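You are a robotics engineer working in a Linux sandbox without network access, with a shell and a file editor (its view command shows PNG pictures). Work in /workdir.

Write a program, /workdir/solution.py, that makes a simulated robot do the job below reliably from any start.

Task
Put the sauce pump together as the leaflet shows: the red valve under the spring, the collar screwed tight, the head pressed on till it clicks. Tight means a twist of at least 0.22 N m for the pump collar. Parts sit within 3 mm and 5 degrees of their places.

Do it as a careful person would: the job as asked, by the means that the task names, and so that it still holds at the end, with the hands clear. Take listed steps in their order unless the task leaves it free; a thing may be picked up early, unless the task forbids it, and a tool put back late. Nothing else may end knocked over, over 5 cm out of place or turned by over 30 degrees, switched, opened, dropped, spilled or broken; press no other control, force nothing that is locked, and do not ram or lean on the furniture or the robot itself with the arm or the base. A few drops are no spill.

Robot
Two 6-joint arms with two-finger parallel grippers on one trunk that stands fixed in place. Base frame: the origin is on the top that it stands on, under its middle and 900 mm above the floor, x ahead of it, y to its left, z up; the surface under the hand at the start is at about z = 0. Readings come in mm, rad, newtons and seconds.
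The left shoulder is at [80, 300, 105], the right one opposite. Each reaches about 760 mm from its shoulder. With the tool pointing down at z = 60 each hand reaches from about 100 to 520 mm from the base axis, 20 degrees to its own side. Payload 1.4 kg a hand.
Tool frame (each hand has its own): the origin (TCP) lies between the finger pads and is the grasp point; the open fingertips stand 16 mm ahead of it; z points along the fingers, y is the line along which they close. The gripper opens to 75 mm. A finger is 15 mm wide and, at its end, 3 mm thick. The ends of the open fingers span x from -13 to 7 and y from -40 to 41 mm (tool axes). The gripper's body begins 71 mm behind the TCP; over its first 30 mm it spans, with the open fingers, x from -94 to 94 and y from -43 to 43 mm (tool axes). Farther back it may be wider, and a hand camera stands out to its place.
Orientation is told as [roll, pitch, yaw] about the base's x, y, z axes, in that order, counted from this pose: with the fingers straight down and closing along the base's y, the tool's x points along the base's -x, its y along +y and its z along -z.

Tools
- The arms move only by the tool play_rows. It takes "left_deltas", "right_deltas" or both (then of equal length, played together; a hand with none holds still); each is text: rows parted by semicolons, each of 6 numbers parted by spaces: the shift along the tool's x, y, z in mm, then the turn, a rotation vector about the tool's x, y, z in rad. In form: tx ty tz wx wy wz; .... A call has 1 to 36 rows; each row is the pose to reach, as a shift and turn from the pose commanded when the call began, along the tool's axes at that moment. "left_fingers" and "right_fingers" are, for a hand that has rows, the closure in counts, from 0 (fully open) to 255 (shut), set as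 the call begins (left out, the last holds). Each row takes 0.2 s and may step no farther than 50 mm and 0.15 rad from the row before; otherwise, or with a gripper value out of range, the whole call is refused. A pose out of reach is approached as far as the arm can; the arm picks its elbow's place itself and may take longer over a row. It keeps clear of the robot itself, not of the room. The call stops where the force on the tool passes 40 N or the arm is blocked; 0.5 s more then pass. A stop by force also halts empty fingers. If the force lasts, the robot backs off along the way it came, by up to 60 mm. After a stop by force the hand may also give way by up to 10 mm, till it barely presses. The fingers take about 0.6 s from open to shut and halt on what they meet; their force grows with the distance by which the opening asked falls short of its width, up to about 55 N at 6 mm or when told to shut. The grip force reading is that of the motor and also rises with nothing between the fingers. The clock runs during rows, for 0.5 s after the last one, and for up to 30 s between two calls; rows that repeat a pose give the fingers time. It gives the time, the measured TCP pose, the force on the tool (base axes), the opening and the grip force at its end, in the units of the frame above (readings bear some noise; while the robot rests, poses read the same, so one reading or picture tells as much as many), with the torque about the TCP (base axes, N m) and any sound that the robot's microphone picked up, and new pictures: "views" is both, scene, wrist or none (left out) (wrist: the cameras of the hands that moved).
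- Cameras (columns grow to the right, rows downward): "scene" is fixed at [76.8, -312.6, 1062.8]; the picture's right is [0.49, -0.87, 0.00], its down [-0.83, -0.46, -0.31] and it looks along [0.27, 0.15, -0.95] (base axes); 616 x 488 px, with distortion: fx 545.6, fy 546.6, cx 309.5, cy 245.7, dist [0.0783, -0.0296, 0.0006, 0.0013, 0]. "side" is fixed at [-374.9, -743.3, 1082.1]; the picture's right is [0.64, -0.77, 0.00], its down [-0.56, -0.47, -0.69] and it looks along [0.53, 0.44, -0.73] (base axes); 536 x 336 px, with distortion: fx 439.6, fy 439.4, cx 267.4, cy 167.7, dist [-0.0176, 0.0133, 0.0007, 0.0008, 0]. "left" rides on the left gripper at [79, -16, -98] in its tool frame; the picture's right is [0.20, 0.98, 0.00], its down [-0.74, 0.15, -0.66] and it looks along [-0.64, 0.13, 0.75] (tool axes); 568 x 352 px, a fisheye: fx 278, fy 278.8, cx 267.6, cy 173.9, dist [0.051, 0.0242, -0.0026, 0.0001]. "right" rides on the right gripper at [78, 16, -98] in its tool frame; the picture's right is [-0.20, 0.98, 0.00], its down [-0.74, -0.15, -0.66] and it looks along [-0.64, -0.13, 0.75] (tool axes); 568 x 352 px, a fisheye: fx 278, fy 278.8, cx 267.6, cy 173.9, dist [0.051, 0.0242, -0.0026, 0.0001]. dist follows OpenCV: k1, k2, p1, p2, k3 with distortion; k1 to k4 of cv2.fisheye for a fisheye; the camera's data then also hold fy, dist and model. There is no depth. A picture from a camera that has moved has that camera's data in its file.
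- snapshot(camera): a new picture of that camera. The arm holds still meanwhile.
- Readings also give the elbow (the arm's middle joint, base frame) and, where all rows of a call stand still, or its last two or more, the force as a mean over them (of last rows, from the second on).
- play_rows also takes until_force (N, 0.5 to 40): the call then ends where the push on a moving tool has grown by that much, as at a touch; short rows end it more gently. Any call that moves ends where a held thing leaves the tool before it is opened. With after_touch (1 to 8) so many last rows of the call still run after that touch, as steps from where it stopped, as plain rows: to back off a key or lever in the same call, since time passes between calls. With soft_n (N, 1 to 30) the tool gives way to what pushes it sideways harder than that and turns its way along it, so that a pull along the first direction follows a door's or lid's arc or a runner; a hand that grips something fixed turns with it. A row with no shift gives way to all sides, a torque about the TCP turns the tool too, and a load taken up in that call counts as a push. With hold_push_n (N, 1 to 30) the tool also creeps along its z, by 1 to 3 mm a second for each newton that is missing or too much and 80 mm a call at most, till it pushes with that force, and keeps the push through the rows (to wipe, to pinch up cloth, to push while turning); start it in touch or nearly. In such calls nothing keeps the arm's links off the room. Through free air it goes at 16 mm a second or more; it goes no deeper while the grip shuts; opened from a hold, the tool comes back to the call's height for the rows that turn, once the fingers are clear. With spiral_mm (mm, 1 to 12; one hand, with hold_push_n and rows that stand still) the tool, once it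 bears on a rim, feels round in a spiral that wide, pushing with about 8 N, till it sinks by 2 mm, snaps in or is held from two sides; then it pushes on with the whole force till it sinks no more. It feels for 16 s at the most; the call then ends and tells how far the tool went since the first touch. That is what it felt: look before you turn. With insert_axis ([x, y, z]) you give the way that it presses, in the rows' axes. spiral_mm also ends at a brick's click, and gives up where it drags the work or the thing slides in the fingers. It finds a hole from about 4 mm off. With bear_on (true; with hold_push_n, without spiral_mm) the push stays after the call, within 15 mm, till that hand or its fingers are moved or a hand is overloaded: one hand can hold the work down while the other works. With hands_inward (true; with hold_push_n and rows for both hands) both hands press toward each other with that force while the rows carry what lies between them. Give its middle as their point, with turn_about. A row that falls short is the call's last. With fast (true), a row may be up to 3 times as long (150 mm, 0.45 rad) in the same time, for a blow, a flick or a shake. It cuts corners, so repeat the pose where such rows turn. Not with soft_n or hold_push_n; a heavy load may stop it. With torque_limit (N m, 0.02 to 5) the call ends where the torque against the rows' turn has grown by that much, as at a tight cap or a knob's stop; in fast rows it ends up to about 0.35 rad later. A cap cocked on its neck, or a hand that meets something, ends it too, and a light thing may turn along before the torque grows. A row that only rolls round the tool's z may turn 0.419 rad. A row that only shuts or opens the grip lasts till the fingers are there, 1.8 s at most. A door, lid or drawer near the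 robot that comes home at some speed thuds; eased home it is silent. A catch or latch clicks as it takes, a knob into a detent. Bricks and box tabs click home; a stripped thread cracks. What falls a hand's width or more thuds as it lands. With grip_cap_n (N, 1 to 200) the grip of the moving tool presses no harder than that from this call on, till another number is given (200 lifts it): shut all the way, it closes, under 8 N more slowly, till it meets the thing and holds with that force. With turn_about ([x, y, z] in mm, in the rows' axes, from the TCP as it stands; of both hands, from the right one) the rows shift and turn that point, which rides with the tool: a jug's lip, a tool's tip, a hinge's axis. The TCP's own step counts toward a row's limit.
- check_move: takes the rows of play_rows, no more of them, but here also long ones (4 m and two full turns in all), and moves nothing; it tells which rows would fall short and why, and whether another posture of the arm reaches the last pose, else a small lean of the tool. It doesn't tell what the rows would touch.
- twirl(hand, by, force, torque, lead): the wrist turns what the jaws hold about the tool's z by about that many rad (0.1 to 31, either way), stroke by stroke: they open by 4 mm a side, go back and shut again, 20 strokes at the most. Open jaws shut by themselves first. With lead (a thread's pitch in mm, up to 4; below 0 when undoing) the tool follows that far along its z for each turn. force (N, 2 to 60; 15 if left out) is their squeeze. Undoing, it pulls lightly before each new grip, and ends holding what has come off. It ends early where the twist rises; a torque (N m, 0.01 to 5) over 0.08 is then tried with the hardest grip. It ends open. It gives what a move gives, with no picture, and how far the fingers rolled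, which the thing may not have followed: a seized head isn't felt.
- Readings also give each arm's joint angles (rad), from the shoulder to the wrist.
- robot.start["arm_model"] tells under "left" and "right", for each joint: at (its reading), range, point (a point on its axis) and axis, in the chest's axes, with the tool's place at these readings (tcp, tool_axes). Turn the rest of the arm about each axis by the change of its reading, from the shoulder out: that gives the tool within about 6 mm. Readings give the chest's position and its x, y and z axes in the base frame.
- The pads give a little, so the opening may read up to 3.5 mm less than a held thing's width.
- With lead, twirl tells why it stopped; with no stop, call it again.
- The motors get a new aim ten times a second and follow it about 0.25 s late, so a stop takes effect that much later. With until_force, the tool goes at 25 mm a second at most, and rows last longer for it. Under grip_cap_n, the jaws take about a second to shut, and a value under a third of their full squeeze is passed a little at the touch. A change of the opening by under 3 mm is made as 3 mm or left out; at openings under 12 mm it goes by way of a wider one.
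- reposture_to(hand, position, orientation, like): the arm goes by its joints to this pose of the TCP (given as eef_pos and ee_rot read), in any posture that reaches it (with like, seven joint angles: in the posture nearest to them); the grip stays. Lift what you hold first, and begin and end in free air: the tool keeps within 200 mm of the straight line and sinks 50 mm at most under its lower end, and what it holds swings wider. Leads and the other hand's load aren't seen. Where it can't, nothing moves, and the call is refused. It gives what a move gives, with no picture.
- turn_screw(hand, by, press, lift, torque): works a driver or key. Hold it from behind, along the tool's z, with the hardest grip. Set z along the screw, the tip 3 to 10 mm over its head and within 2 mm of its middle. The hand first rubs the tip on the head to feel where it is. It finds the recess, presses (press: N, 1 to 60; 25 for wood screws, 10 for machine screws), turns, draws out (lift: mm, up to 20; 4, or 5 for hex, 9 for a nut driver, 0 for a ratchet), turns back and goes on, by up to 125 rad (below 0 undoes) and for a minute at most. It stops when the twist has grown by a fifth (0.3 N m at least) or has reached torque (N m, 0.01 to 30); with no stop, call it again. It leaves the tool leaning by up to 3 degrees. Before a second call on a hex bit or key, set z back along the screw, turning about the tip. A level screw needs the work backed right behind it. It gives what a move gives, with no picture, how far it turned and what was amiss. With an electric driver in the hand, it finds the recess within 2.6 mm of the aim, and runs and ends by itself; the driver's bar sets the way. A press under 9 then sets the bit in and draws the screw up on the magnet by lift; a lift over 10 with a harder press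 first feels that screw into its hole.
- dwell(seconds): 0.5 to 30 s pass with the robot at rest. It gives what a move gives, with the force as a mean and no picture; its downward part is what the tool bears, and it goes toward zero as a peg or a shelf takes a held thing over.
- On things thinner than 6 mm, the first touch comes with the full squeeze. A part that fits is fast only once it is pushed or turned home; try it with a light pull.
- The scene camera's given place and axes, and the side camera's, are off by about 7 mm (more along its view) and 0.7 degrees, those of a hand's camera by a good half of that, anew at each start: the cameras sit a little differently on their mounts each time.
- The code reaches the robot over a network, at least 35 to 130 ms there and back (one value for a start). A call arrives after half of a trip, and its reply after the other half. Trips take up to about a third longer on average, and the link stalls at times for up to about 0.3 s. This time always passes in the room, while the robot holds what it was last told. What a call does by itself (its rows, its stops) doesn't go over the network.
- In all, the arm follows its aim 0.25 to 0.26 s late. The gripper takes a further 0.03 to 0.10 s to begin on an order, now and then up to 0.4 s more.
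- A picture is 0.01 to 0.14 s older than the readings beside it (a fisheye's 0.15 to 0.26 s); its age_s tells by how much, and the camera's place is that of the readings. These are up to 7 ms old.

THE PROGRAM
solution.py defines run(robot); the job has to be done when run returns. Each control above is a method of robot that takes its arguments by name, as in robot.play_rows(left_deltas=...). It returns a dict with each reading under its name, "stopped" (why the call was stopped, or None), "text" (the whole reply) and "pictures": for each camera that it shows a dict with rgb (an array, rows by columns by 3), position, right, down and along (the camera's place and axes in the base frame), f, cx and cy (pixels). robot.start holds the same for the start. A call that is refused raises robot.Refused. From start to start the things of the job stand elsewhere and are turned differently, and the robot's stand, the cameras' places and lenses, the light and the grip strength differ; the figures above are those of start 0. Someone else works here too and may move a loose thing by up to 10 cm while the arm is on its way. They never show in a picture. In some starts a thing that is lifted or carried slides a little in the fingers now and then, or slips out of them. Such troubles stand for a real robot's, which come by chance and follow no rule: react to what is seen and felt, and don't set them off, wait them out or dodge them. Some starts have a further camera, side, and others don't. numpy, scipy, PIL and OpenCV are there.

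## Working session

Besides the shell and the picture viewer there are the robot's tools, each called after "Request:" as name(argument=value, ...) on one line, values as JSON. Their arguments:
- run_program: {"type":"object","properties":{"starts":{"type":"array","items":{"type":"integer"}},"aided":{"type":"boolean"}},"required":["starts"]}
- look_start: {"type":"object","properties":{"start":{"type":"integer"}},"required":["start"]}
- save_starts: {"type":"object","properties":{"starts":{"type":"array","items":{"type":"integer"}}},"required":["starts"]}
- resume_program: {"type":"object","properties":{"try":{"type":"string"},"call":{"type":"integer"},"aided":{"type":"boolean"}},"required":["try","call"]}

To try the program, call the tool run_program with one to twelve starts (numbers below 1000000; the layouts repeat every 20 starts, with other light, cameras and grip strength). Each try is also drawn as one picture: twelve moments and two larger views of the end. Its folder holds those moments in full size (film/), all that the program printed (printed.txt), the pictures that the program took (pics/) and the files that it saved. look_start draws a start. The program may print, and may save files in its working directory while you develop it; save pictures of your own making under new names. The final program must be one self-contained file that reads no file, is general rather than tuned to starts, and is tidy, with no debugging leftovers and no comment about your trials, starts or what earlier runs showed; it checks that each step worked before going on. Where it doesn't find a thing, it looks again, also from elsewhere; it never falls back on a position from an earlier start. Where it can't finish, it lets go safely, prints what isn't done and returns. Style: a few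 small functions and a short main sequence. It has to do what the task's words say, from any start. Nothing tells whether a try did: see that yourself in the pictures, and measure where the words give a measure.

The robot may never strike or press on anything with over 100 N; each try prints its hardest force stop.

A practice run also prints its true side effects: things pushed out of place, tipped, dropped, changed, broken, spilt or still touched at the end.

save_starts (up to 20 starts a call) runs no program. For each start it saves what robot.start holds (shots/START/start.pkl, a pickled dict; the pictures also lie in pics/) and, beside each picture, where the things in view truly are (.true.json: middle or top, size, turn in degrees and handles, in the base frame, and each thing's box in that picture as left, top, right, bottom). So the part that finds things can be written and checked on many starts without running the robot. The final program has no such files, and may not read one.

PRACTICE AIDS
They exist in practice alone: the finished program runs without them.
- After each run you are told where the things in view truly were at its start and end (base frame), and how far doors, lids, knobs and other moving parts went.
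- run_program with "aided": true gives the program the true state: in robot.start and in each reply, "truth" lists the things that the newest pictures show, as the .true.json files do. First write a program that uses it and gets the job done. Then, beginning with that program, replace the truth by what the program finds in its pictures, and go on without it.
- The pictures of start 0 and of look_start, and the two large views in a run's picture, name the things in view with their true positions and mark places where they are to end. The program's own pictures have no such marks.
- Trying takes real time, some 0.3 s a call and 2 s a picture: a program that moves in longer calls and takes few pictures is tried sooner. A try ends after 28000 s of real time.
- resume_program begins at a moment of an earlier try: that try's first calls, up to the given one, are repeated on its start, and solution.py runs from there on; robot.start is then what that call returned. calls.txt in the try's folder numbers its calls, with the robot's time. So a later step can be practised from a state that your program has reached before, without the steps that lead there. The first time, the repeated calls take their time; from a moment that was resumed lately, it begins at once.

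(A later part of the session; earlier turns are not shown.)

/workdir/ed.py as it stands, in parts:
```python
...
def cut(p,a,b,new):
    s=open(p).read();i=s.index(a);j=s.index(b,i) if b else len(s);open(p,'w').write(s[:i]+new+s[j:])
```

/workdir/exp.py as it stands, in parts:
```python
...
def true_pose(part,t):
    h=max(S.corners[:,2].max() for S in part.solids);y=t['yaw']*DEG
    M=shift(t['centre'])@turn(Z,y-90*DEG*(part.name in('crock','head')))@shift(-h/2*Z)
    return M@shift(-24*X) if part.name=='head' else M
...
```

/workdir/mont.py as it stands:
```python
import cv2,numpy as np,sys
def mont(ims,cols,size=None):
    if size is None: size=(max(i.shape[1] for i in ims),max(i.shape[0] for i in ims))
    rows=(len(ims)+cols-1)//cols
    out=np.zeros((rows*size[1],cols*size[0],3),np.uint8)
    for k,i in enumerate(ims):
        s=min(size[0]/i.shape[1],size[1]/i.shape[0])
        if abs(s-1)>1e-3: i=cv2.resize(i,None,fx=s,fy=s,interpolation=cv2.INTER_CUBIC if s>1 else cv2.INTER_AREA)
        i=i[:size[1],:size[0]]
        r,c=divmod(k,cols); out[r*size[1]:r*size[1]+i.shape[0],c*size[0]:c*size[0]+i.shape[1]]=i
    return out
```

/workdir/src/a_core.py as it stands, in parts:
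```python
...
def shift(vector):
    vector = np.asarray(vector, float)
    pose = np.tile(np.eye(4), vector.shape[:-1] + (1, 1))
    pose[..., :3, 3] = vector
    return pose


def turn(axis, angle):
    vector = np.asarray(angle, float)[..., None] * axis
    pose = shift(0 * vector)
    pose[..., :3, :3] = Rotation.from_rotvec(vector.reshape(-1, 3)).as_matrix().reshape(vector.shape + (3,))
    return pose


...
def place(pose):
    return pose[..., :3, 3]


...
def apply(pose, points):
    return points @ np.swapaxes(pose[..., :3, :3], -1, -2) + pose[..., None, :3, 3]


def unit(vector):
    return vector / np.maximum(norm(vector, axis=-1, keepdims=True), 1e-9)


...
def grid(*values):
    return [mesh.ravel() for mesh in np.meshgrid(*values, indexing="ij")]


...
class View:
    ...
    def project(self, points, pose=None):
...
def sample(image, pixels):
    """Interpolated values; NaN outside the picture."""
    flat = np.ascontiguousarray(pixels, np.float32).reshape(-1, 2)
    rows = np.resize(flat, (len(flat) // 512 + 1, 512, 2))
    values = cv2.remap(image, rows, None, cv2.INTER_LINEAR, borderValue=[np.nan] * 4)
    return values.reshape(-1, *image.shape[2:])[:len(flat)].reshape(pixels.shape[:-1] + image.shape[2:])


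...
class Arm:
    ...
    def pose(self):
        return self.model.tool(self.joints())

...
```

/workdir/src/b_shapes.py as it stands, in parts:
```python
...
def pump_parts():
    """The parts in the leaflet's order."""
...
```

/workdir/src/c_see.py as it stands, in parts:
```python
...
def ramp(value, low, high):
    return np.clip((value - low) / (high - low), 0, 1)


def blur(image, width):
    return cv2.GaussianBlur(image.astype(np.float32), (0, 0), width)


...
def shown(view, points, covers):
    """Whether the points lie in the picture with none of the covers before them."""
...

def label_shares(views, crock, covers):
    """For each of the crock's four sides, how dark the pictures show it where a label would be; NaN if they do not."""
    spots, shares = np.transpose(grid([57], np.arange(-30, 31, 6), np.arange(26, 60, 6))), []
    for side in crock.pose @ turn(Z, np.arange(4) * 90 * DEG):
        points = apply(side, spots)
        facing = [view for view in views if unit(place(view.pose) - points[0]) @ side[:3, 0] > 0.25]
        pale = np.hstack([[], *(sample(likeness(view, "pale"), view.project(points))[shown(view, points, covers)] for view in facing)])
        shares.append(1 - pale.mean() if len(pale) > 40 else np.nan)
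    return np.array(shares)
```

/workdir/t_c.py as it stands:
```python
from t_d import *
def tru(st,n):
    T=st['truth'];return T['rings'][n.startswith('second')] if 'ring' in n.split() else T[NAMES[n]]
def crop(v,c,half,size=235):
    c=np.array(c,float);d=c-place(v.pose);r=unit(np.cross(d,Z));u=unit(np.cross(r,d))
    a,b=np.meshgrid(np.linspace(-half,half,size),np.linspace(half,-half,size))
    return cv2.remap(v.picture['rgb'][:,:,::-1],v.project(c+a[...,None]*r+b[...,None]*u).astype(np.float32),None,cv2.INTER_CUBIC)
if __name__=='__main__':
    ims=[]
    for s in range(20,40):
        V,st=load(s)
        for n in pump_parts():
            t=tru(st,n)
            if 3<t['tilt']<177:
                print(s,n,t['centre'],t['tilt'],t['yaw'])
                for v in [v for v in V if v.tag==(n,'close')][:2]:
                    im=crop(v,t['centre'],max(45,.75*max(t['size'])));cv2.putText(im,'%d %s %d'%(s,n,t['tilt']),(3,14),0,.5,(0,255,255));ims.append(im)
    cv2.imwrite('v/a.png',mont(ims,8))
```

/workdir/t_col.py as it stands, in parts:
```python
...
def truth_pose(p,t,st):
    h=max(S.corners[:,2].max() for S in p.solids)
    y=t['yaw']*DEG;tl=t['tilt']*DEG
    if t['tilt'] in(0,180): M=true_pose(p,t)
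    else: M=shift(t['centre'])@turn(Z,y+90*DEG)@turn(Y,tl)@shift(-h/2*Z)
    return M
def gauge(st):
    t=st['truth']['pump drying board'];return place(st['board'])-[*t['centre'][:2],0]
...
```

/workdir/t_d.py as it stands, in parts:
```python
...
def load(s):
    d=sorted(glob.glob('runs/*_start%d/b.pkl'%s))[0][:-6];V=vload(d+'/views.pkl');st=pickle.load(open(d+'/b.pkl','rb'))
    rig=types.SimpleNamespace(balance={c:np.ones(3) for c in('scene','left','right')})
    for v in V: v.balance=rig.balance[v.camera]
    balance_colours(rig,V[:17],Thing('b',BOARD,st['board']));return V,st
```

```bash
cd /workdir && cat exp.py dev.py old/drive.py ed.py t_s.py; ls; ls runs | tail -20
```

```text
# dev harness: logging, truth, dumps
import dev,traceback,copy
from dev import *
NAMES={'crock':'sauce crock','lid':'crock lid','barrel':'pump barrel','valve':'foot valve','spring':'return spring','plunger':'pump plunger','collar':'pump collar','head':'pump head'}
S=type('S',(),dict(spy=None,f=None,depth=0,n=0))
def log(*a):
    if S.f is None: S.f=open('log.txt','a')
    print('%4d'%(S.spy.n if S.spy else 0)+' '*S.depth,*['%.2f'%x if isinstance(x,(float,np.floating)) else np.array2string(x,precision=1) if isinstance(x,np.ndarray) else x for x in a],file=S.f,flush=True)
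class Spy:
    def __init__(s,robot): s.r=robot;s.start=robot.start;s.Refused=robot.Refused;s.truth={};s.n=0;s.note(robot.start);S.spy=s
    def note(s,r):
        rings=[t for t in r.get('truth') or [] if t['name']=='portion ring']
        if len(rings)==2: s.truth['rings']=rings
        for t in r.get('truth') or []: s.truth[t['name']]=t
        s.last=r
    def __getattr__(s,n):
        if n.startswith('__'): raise AttributeError(n)
        def f(**k):
            r=getattr(s.r,n)(**k);s.n+=1;s.note(r)
            if 'heard' in r['text']: log('HEARD',r['text'][r['text'].index('heard'):][:40].split('\n')[0],{k:v for k,v in r.items() if 'sound' in k or 'heard' in k})
            if r.get('stopped'): log('STOP',r['stopped'][:150])
            return r
        return f
def true_pose(part,t):
    h=max(S.corners[:,2].max() for S in part.solids);y=t['yaw']*DEG
    M=shift(t['centre'])@turn(Z,y-90*DEG*(part.name in('crock','head')))@shift(-h/2*Z)
    return M@shift(-24*X) if part.name=='head' else M
def centre(p,pose=None):
    h=max(S.corners[:,2].max() for S in p.solids);return place((p.pose if pose is None else pose)@shift(h/2*Z+24*X*(p.name=='head')))
def tr(p,pose=None):
    T=S.spy.truth
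    if 'ring' in p.name.split():
        L=[t for t in S.spy.last.get('truth') or [] if t['name']=='portion ring']+T.get('rings',[])
        return min(L[:2],key=lambda t:norm(centre(p,pose)-t['centre'])) if L else None
    return T.get(NAMES[p.name])
def vs(p,pose=None):
    pose=p.pose if pose is None else pose
    if pose is None: return 'none'
    t=tr(p,pose);c=centre(p,pose)
    return '%s t%.0f y%.0f'%(c.round(),tilt(pose)/DEG,wrap(yaw(pose)+np.pi/2)/DEG)+(' err %s T t%.0f y%.0f'%((c-t['centre']).round(1),t['tilt'],t['yaw']) if t else '')
def rel(p):
    t=tr(p);c=S.spy.truth.get('sauce crock')
    if not t or not c: return ''
    h=max(S.corners[:,2].max() for S in p.solids);d=np.subtract(t['centre'],c['centre'])+[0,0,50-h/2]
    if p.name=='head': d=d-turn(Z,(t['yaw']-90)*DEG)[:3,0]*24
    return 'TRUE %s t%.0f dy%.0f'%(d.round(),t['tilt'],wrap(t['yaw']-c['yaw'],90 if p.name=='lid' else 360))
def slim(v): return dict({k:x for k,x in v.__dict__.items() if k!='linear'},maps={})
def vdump(views,name='views.pkl'): pickle.dump([slim(v) for v in views],open(name,'wb'))
def mkview(d):
    v=View(d['camera'],d['picture'],d['pose'],d['joints'],d['hands'],d.get('balance',np.ones(3)));v.__dict__.update(d);return v
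def vload(name): return [mkview(d) for d in pickle.load(open(name,'rb'))]
def dump(b,name,views=True,**k):
    st=dict(models={n:(a.drawn_mount,a.model.error,a.slack,a.lead,a.load and a.load.name,a.hold) for n,a in b.rig.arms.items()},scene=b.rig.scene_error,balance=b.rig.balance,board=b.board.pose,poses={n:p.pose for n,p in b.parts.items()},fitted=[p.name for p in b.fitted],truth=S.spy.truth,n=S.spy.n,views=[slim(v) for v in b.views[-30:]] if views else [],**k)
    pickle.dump(st,open(name,'wb'))
def restore(b,name):
    st=pickle.load(open(name,'rb'))
    for n,a in b.rig.arms.items():
        a.drawn_mount,e,a.slack,a.lead,l,a.hold=st['models'][n];a.model=ArmModel(a.side,a.drawn_mount,e);a.load=l and b.parts[l]
    b.rig.scene_error=st['scene'];b.rig.balance=st['balance'];b.board=Thing('board',BOARD,st['board']);b.fixtures=fixtures(b.board)
    for n,p in st['poses'].items(): b.parts[n].pose=p
    b.fitted=[b.parts[n] for n in st['fitted']];b.views=[mkview(d) for d in st['views']];return st
def resume(robot,path):
    spy=Spy(robot);spy.start=dict(robot.start,pictures=pickle.load(open('/workdir/shots/0/start.pkl','rb'))['pictures'])
    b=Bench(spy);st=restore(b,'/workdir/runs/'+path);spy.n=st['n'];spy.truth=dict(st['truth'],**spy.truth);return b
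def oops():
    t=traceback.format_exc().strip().split('\n');m=('OOPS',[l.strip().split('/')[-1].replace('.py", line','').replace(', in','') for l in t if l.strip().startswith('File') and 'exp.py' not in l][-5:],t[-1]);print(*m);log(*m)
def overlay(v,things,centre,half,size=330,covers=()):
    c=np.array(centre,float);d=c-place(v.pose);r=unit(np.cross(d,Z));u=unit(np.cross(r,d))
    a,b=np.meshgrid(np.linspace(-half,half,size),np.linspace(half,-half,size))
    im=cv2.remap(v.picture['rgb'][:,:,::-1],v.project(c+a[...,None]*r+b[...,None]*u).astype(np.float32),None,cv2.INTER_CUBIC)
    for t,col in zip(things,((0,255,0),(0,0,255),(255,0,255),(0,255,255))):
        for _,loc,_,_ in t.outline(place(v.pose)):
            P=apply(t.pose,loc);P=P[shown(v,P,list(covers)+[o for o in things if o is not t])]-place(v.pose);P=P*((d@d)/(P@d))[:,None]-d
            for x,y in zip(P@r,P@u): cv2.circle(im,(int(round((x/half+1)*(size-1)/2)),int(round((1-y/half)*(size-1)/2))),1,col,-1)
    return im
def hook(owner,name,after=None,before=None):
    fn=getattr(owner,name,None)
    if fn is None: return
    def g(*a,**k):
        if before: before(*a,**k)
        S.depth+=1
        try: r=fn(*a,**k)
        finally: S.depth-=1
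        if after:
            try: after(r,*a,**k)
            except Exception: log('hook failed',name,traceback.format_exc()[-300:])
        return r
    setattr(owner,name,g)
def trace():
    G=[];F=[]
    hook(dev,'glimpse',lambda r,v,t,p,c,*a,**k:G.append((v,t,r,p,c)))
    hook(dev,'fit',lambda r,V,t,*a,**k:F.__setitem__(slice(None),[V,t.pose,a]))
    def sight_(r,b,arm,part,gate):
        t=b.parts[gate.target];c=place(t.pose@shift(gate.other*Z));V=S.V;half=80 if part.name=='lid' else 42
        cv2.imwrite('s%04d_%s.jpg'%(S.spy.n,part.name.replace(' ','')),mont([overlay(v,[part,t],c+5*Z,half,300,b.covers(part,t)) for v in V],2))
        pickle.dump(dict(S.pre,views=[slim(v) for v in b.views[-2:]],part=part.name,gate=part.gates.index(gate),held=bool(arm.load)),open('s%04d.pkl'%S.spy.n,'wb'))
        l=[unit(place(v.pose)-c) for v in V];p=shift(gate.own*Z)
        log('sight',t.name,'%.2f %.2f/%.2f'%(S.sc,G[-2][2][1],G[-1][2][1]),'at',offset(b,part,gate),'t%.1f'%(tilt(part.pose)/DEG),'dp',place(part.pose@p)-place(S.pre['poses'][part.name]@p),'dt',c-place(S.pre['poses'][t.name]@shift(gate.other*Z)),'ang%.0f'%(np.arccos(unit(l[0][:2])@unit(l[1][:2]))/DEG),rel(part))
    hook(dev,'sight',sight_,lambda b,arm,*a:setattr(S,'pre',dict(poses={n:p.pose for n,p in b.parts.items()},hold=arm.hold,fitted=[p.name for p in b.fitted])))
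    hook(dev,'sight_part',lambda r,V,*a:(setattr(S,'V',V),setattr(S,'sc',r)))
    def appr(r,b,arm,tool,t,c):
        v,t,(m,sc),p,c=G[-1];cv2.imwrite('s%04d_app.jpg'%S.spy.n,overlay(v,[t.at(m)],place(t.pose@shift(p)),60,300,c));log('approach',arm.name,t.name,sc,place(r))
    hook(dev,'approach',appr)
    hook(dev,'inspect',lambda r,*a:log('INSPECT',r))
    hook(dev,'screw_tight',before=lambda b,p:dump(b,'b%04d_screw.pkl'%S.spy.n,False))
    hook(Arm,'nudge',lambda r,a,p,m,*k:len(m)<9 and log('  nudge',np.array(m[-1]),a.at(p)-S.p0-m[-1],a.push()),lambda a,p,*k:setattr(S,'p0',a.at(p)))
    hook(dev,'enter',lambda r,*a:log('ENTER',r))
    hook(Arm,'wiggle',lambda r,a,p,rad:log('wiggle',rad,a.at(p)-S.p,a.reading('ft_force')),lambda a,p,*k:setattr(S,'p',a.at(p)))
    hook(dev,'plan_carry',lambda r,b,p:log('plan',p.name,r[1],r[0].arm.name,'score',r[0].score,'lean %.0f h %.0f'%(np.arccos(-r[0].tool[2,2])/DEG,place(r[0].tool@shift(PINCH))[2]),vs(p)))
    hook(dev,'close_on',lambda r,arm,t,w:log('closed',arm.opening(),w))
    hook(dev,'mount',before=lambda b,p,*a:(dump(b,'b%04d_%s.pkl'%(S.spy.n,p.name.replace(' ',''))),log('MOUNT',p.name,'cpu %.0f'%time.process_time())))
    hook(dev,'insert',before=lambda b,a,e:dump(b,'b%04d_insert.pkl'%S.spy.n,False,end=e))
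    hook(Arm,'lower',lambda r,arm,goal,point,force,*a:log('lower f%.0f left %.1f maxF %.0f'%(force,r,S.F),arm.reading('ft_force'),'off',(place(arm.pose()@shift(point))-place(goal@shift(point)))[:2]),lambda *a:setattr(S,'F',0))
    hook(Arm,'push',lambda r,a:setattr(S,'F',max(getattr(S,'F',0),r)))
    hook(Bench,'locate',lambda r,b,p:log('located',p.name,vs(p)))
    hook(dev,'find',lambda r,V,p,*a:log('find',p.name,[(place(q)[:2].round().tolist(),round(float(s),2)) for q,s in r[:3]]))
    hook(Bench,'find_label',lambda r,b:log('label',vs(b.crock)))
    hook(dev,'label_shares',lambda r,*a:log('shares',(r*10).round()))
    hook(dev,'screw_tight',lambda r,b,p:log('screwed',r.reading('torque')))
    init=Trouble.__init__;Trouble.__init__=lambda s,m:(init(s,m),log('TROUBLE',m))[0]
def verdict(b):
    for c in('scene','left','right'): b.rig.look(c)
    if S.spy.truth: log('END',*['%s %s;'%(n,rel(p)[5:]) for n,p in b.parts.items() if p.pose is not None and n!='crock'])
# development helpers: loads src modules into one namespace
os_=__import__("os");os_.environ.update(OMP_NUM_THREADS="1",OPENBLAS_NUM_THREADS="1")
import glob,pickle,os,sys,time
import numpy as np
np.set_printoptions(precision=2,suppress=True,linewidth=170)
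for _f in sorted(glob.glob('/workdir/src/*.py')):
    exec(compile(open(_f).read(),_f,'exec'),globals())
from mont import mont
import __main__
class Fake:
    class Refused(Exception): pass
    def __init__(s,start): s.start=start
    def snapshot(s,camera): return s.next
def replay(L,pick=lambda r:True):
    f=Fake(L[0]);rig=Rig(f);V=[]
    for r in L[1:]:
        if 'left_eef_pos' in r:
            rig.reply=r
            for a in rig.arms.values(): a.update()
        for k in r.get('pictures',{}):
            if k!='side' and pick(r): f.next=r;v=rig.look(k);v.tag=r.get('tag');v.truth=r.get('truth');V.append(v)
    return rig,V
def rectify(v,centre,half=(30,30),k=7,up=Z):
    centre=np.array(centre,float);d=centre-place(v.pose);r=unit(np.cross(d,up))
    a,b=np.meshgrid(np.arange(-half[0]*k,half[0]*k)/k,-np.arange(-half[1]*k,half[1]*k)/k)
    px=v.project(centre+a[...,None]*r+b[...,None]*up).astype(np.float32)
    im=cv2.remap(v.picture['rgb'][:,:,::-1],px,None,cv2.INTER_CUBIC)
    for i in range(-half[0]//5*5,half[0]+1,5):
        for j in range(-half[1]//5*5,half[1]+1,5):
            cv2.circle(im,((i+half[0])*k,(half[1]-j)*k),2 if i==0 or j==0 else 1,(0,255,0),-1)
    cv2.putText(im,'el%.0f d%.0f z%.0f'%(np.degrees(np.arcsin(-unit(d)[2])),norm(d),centre[2]),(2,12),0,.45,(255,255,255));return im
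import sys;sys.path.insert(0,'/workdir')
from exp import *
def run(robot):
    b=Bench(Spy(robot));trace()
    try:
        b.survey()
        for p in list(b.parts.values())[1:]: dev.mount(b,p)
        b.park(*b.arms)
    except Exception: oops()
    verdict(b)
def edit(p,*pairs):
    s=open(p).read()
    for a,b in pairs:
        assert a in s,(p,a);s=s.replace(a,b)
    open(p,'w').write(s)
def cut(p,a,b,new):
    s=open(p).read();i=s.index(a);j=s.index(b,i) if b else len(s);open(p,'w').write(s[:i]+new+s[j:])
# replay saved sights: python t_s.py run/sNNNN ...
from exp import *
def redo(f,old=False):
    d=pickle.load(open('runs/%s.pkl'%f,'rb'));V=[mkview(v) for v in d['views']]
    b=Bench.__new__(Bench);b.parts=pump_parts();b.crock=b.parts['crock']
    for n,p in d['poses'].items(): b.parts[n].pose=p
    part=b.parts[d['part']];names=list(b.parts);b.fitted=[b.parts[n] for n in names[1:names.index(part.name)]]
    gate=part.gates[d.get('gate',0)];tool=V[0].hands[V[0].camera][0]
    arm=type('A',(),dict(name=0,hold=d.get('hold',inv(tool)@part.pose),load=d['held'],pose=lambda s:tool))()
    b.look=lambda n:V[n];b.rig=type('R',(),dict(other=lambda s,a:type('A',(),dict(name=1))))()
    pre=part.pose;t0=time.time();dev.sight(b,arm,part,gate);t=b.parts[gate.target];c=place(t.pose@shift(gate.other*Z))
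    print(f,part.name,'%.2f'%S.sc,'at',offset(b,part,gate),'t%.1f'%(tilt(part.pose)/DEG),'dp',place(part.pose)-place(pre),'dt',c-place(d['poses'][t.name]@shift(gate.other*Z)),'tt%.1f'%(tilt(t.pose)/DEG),'%.1fs'%(time.time()-t0))
    return mont([overlay(v,[part,t],c+5*Z,80 if part.name=='lid' else 42,300,b.covers(part,t)) for v in S.V],2)
hook(dev,'sight_part',lambda r,V,*a:(setattr(S,'V',V),setattr(S,'sc',r)))
if __name__=='__main__':
    I=[redo(sys.argv[1]+'/s%04d'%int(n)) for n in sys.argv[2:]];cv2.imwrite('v/a.jpg',mont(I,2))
__pycache__
dev.py
ed.py
exp.py
fit0.py
free.pkl
lib0.py
mont.py
old
pics
plot.py
runs
shots
solution.py
src
start0
t_a.py
t_c.py
t_cal.py
t_cal2.py
t_coil.py
t_col.py
t_col2.py
t_col3.py
t_d.py
t_dim.py
t_e.py
t_f.py
t_fix.py
t_free.py
t_j.py
t_k.py
t_l.py
t_m.py
t_plan.py
t_prof.py
t_reg.py
t_s.py
t_show.py
t_v.py
tbl.py
tbl.txt
v
030_start40
030_start41
030_start42
030_start43
030_start44
030_start45
030_start46
030_start47
030_start48
030_start49
031_start46
031_start58
031_start59
032_start59
033_start59
034_start59
035_start66
035_start78
035_start79
036_start66
```

```bash
cd /workdir && ls runs/030_start40 runs/035_start79 | head -70; cat t_f.py; cat tbl.txt | head -30
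```

```text
runs/030_start40:
b.pkl
calls.txt
film
film.png
pics
printed.txt
solution.py
views.pkl

runs/035_start79:
calls.txt
film
film.png
log.txt
pics
printed.txt
solution.py
from t_col import *
from multiprocessing import Pool
ORDER=['crock','lid','barrel','collar','head','first ring','second ring','valve','spring']
def pick(V,s):
    if s>=40: return V
    C=[v for v in V if v.tag[1]=='close' and not(s==26)];keep=[]
    for v in sorted(C,key=lambda v:-place(v.pose)[2]):
        if all(norm(place(v.pose)-place(k.pose))>130 for k in keep): keep.append(v)
    return V[:17]+keep[:6]
def err(p,pose,t,g):
    h=max(S.corners[:,2].max() for S in p.solids);c=place(pose@shift(h/2*Z+24*X*(p.name=='head')))-g
    tl=tilt(pose)/DEG;tt=t['tilt']
    if p.reversible: tl=min(tl,180-tl);tt=min(tt,180-tt)
    ey=wrap(yaw(pose)/DEG-t['yaw']+90,360 if p.name=='head' else 90) if p.turns<24 else wrap(np.arctan2(pose[1,2],pose[0,2])/DEG-t['yaw']-90,180) if tt>40 else 0
    return c-t["centre"]-[0,0,1],tl-tt,ey*(p.name!="barrel" or tt>85)
def one(s):
    V,st=load(s);V=pick(V,s);parts=pump_parts();board=Thing('board',BOARD,st['board']);g=gauge(st);out=[]
    pl=parts['plunger'];pl.pose=board.pose@shift(PLUNGER_SOCKET);covers=[pl];res={}
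    for n in ORDER:
        if len(sys.argv)>2 and n not in sys.argv[2].split(',') and n!='crock': continue
        p=parts[n];t0=time.process_time();log=[];p.pose,sc=find(V,p,board,covers,log);covers.append(p)
        e=min((err(p,p.pose,t,g) for t in(st['truth']['rings'] if 'ring' in n.split() else [tru(st,n)])),key=lambda e:norm(e[0]))
        res[n]=(sc,e,time.process_time()-t0,log,p.pose)
    return s,res
if __name__=='__main__':
    R=dict(Pool(2).map(one,eval(sys.argv[1]),1));pickle.dump(R,open('v/find.pkl','wb'))
    for n in ORDER:
        r=[(s,*R[s][n]) for s in R if n in R[s]]
        if not r: continue
        print(n,'score',np.percentile([x[1] for x in r],[0,50,100]),'err med',np.median([[*abs(x[2][0]),abs(x[2][1]),abs(x[2][2])] for x in r],0),'t %.1f'%np.mean([x[3] for x in r]))
        for s,sc,e,t,log,_ in r:
            if norm(e[0])>5.5 or abs(e[1])>7 or abs(e[2])>7: print('    ',s,'%.2f'%sc,e[0],'%.0f %.0f'%e[1:],[(tuple(map(int,p)),round(float(v),2),round(float(q),2)) for p,v,q in log] if norm(e[0])>15 else '')
--- 0 ['scene', 'right', 'left', 'side'] [  76.8 -312.6 1062.8] (488, 616, 3) 545.6 [399.4, 296.2, 130.5] [399.8, -296.8, 130.6] [0.0, 0.0, 105.0]
    sauce crock [231.0, -177.0, 62.0] [112.0, 112.0, 100.0] 142.0 0 [12.0, 112.0] 
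    crock lid [196.0, 52.0, 25.0] [114.0, 114.0, 26.0] -110.0 0 [12.0, 38.0] 
    pump barrel [390.0, -32.0, 60.0] [35.0, 35.0, 96.0] -131.0 0 [12.0, 108.0] 
    foot valve [451.0, 67.0, 8.0] [21.0, 21.0, 16.0] -56.0 180 [0.0, 16.0] 
    return spring [399.0, -411.0, 35.0] [20.0, 20.0, 46.0] 125.0 0 [12.0, 58.0] 
    pump plunger [360.0, -295.0, 60.0] [21.0, 21.0, 95.0] -90.0 0 [12.0, 107.0] HID
    portion ring [378.0, -461.0, 18.0] [24.0, 24.0, 12.0] -32.0 0 [12.0, 24.0] 
    portion ring [328.0, -412.0, 18.0] [24.0, 24.0, 12.0] -130.0 0 [12.0, 24.0] 
    pump collar [408.0, -189.0, 25.0] [46.0, 46.0, 26.0] 128.0 0 [12.0, 38.0] 
    pump head [181.0, -395.0, 24.0] [34.0, 82.0, 24.0] -146.0 0 [12.0, 37.0] 
    cup of grounds [320.0, 330.0, 33.0] [60.0, 57.0, 65.0] -90.0 0 [0.0, 65.0] 
    roasted bean jar [360.0, 200.0, 50.0] [80.0, 80.0, 100.0] -90.0 0 [0.0, 100.0] 
    print key [543.0, -310.0, 79.0] None None None None HID
    label printer [560.0, -270.0, 51.0] [130.0, 200.0, 101.0] -90.0 0 [0.0, 101.0] 
    pump drying board [285.0, -170.0, 14.0] [620.0, 260.0, 28.0] -90.0 0 [0.0, 28.0] 
    label printer cover [611.0, -270.0, 91.0] None None None None 
--- 1 ['scene', 'right', 'left', 'side'] [ -99.7 -277.7 1400.9] (488, 616, 3) 645.1 [397.1, 296.6, 131.5] [399.5, -297.1, 130.8] [0.1, -0.0, 104.9]
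    sauce crock [310.0, -70.0, 62.0] [112.0, 112.0, 100.0] -90.0 0 [12.0, 112.0] 
    crock lid [277.0, 113.0, 25.0] [114.0, 114.0, 26.0] -86.0 0 [12.0, 38.0] 
    pump barrel [453.0, 190.0, 60.0] [35.0, 35.0, 96.0] 104.0 0 [12.0, 108.0] 
    foot valve [323.0, 203.0, 20.0] [21.0, 21.0, 16.0] 2.0 0 [12.0, 28.0] 
    return spring [409.0, -47.0, 35.0] [20.0, 20.0, 46.0] 174.0 0 [12.0, 58.0] 
    pump plunger [410.0, -195.0, 60.0] [21.0, 21.0, 95.0] -90.0 0 [12.0, 107.0] 
    portion ring [213.0, -163.0, 18.0] [24.0, 24.0, 12.0] 48.0 0 [12.0, 24.0] 
    portion ring [327.0, -393.0, 12.0] [24.0, 24.0, 12.0] -178.0 90 [-5.0, 29.0] 
    pump collar [295.0, -227.0, 25.0] [46.0, 46.0, 26.0] 14.0 0 [12.0, 38.0] 
    pump head [445.0, -368.0, 24.0] [34.0, 82.0, 24.0] 44.0 0 [12.0, 37.0] 
    roasted bean jar [410.0, 300.0, 50.0] [80.0, 80.0, 100.0] -90.0 0 [0.0, 100.0] 
    cup of grounds [370.0, 430.0, 33.0] [60.0, 57.0, 65.0] -90.0 0 [0.0, 65.0] 
```

```bash
cd /workdir && sed -n 1,25p t_col.py && cat > t_lab.py <<'E'
from t_col import *
def face(v,side,k=1.5):
    a,b=np.meshgrid(np.arange(-56,56,1/k),np.arange(100,0,-1/k))
    return cv2.remap(v.picture['rgb'][:,:,::-1],v.project(apply(side,np.stack([0*a+56,a,b],-1).reshape(-1,3))).reshape(*a.shape,2).astype(np.float32),None,cv2.INTER_LINEAR)
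I=[]
for s in range(40,50):
    V,st=load(s);p=pump_parts()['crock'];pose=shift(gauge(st))@true_pose(p,tru(st,'crock'));row=[]
    for k in range(4):
        side=pose@turn(Z,k*90*DEG);c=place(side@shift([56,0,50]))
        F=[v for v in V if unit(place(v.pose)-c)@side[:3,0]>0.2 and shown(v,c[None],[])[0]]
        F.sort(key=lambda v:-(unit(place(v.pose)-c)@side[:3,0])*v.picture['f']/norm(place(v.pose)-c))
        im=face(F[0],side,1.2) if F else np.zeros((120,135,3),np.uint8)
        cv2.putText(im,'%d/%d n%d'%(s,k,len(F)),(2,12),0,.4,(0,0,255));I.append(im)
cv2.imwrite('v/a.jpg',mont(I,8))
E
python t_lab.py
```

```text
from t_c import *
def truth_pose(p,t,st):
    h=max(S.corners[:,2].max() for S in p.solids)
    y=t['yaw']*DEG;tl=t['tilt']*DEG
    if t['tilt'] in(0,180): M=true_pose(p,t)
    else: M=shift(t['centre'])@turn(Z,y+90*DEG)@turn(Y,tl)@shift(-h/2*Z)
    return M
def gauge(st):
    t=st['truth']['pump drying board'];return place(st['board'])-[*t['centre'][:2],0]
def board_colour(v,st):
    a,c=np.meshgrid(np.arange(-120,121,8),np.arange(-300,301,8));P=apply(st['board'],np.stack([a,c,0*a+12],-1).reshape(-1,3))
    px=sample(v.picture['rgb'].astype(np.float32),v.project(P));px=px[np.isfinite(px).all(1)];px=px[px[:,2]>1.15*px[:,0]+3]
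    return np.median(px,0) if len(px)>30 else None
if __name__=='__main__':
    D={};refs=[]
    rng=np.random.default_rng(0)
    for s in range(20,40):
        V,st=load(s);parts=pump_parts();g=gauge(st)
        for n,p in parts.items(): p.pose=shift(g)@truth_pose(p,tru(st,n),st)
        for v in V[:-1]:
            ref=board_colour(v,st)
            if ref is None: continue
            refs.append((s,v.camera=='scene',*ref));im=cv2.GaussianBlur(v.picture['rgb'].astype(np.float32),(0,0),.7)
            for n,p in parts.items():
                t=tru(st,n)
```

View /workdir/v/a.jpg

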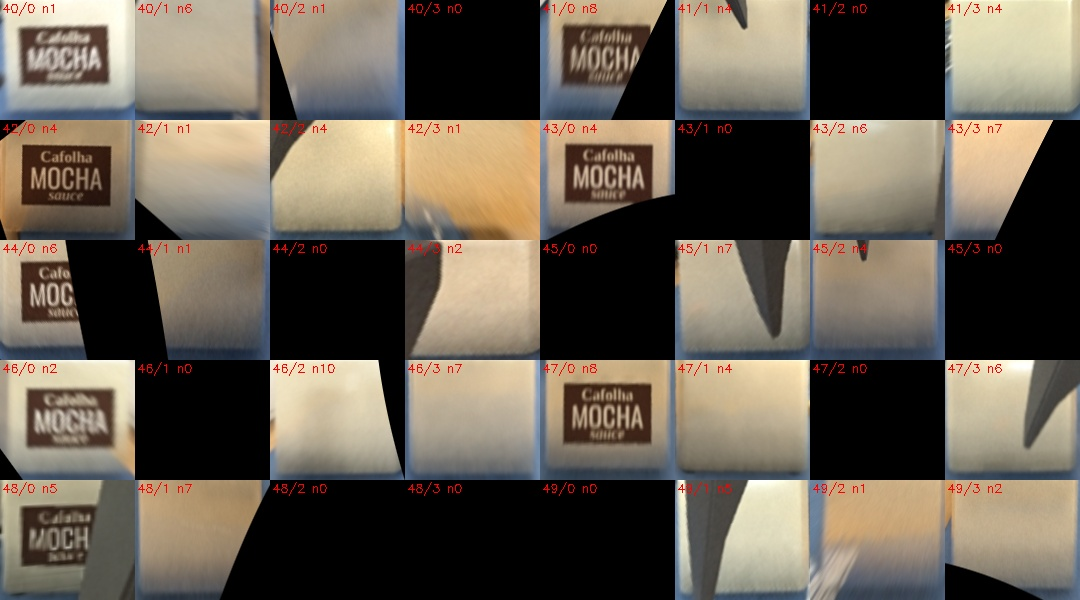

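```bash
cd /workdir && cp -r src old/src036 && cat > /tmp/p.py <<'E'
from ed import *
cut('src/c_see.py','def label_shares',None,'''def label_shares(views, crock, covers):
    """For each of the crock's four sides, how much of a dark label's border the pictures show there; NaN if they cannot."""
    around = unit(np.transpose(grid([0], np.linspace(-1, 1, 12), np.linspace(-1, 1, 12))))
    border, shares = around / abs(around).max(1, keepdims=True), []
    for side in crock.pose @ turn(Z, np.arange(4) * 90 * DEG):
        inner, outer = (apply(side, [57, 0, 53] + border * size) for size in ([0, 30, 18], [0, 44, 32]))
        steps = [np.zeros(0)]
        for view in (view for view in views if unit(place(view.pose) - place(side @ shift(53 * Z))) @ side[:3, 0] > 0.3):
            inside, outside = (sample(blur(view.picture["rgb"][..., 1], 0.7), view.project(points)) for points in (inner, outer))
            steps.append(ramp(outside / (inside + 1), 1.15, 1.5)[shown(view, inner, covers) & shown(view, outer, covers)])
        shares.append(np.hstack(steps).mean() if len(np.hstack(steps)) > 70 else np.nan)
    return np.array(shares)
''')
E
PYTHONPATH=. python /tmp/p.py; cat > t_lab2.py <<'E'
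from t_col import *
for s in range(40,50):
    V,st=load(s);P=pump_parts()
    for n,p in P.items(): p.pose=shift(gauge(st))@truth_pose(p,tru(st,n),st)
    print(s,label_shares(V,P['crock'],list(P.values())[1:]))
E
python t_lab2.py
```

```text
40 [0.89 0.   0.   0.  ]
41 [0.76 0.    nan 0.  ]
42 [0.88 0.   0.01 0.  ]
43 [0.94  nan 0.01 0.  ]
44 [0.9 0.  nan 0. ]
45 [ nan 0.01 0.   0.  ]
46 [0.91  nan 0.   0.  ]
47 [0.76 0.    nan 0.  ]
48 [0.88 0.   0.    nan]
49 [ nan 0.   0.02 0.  ]
```

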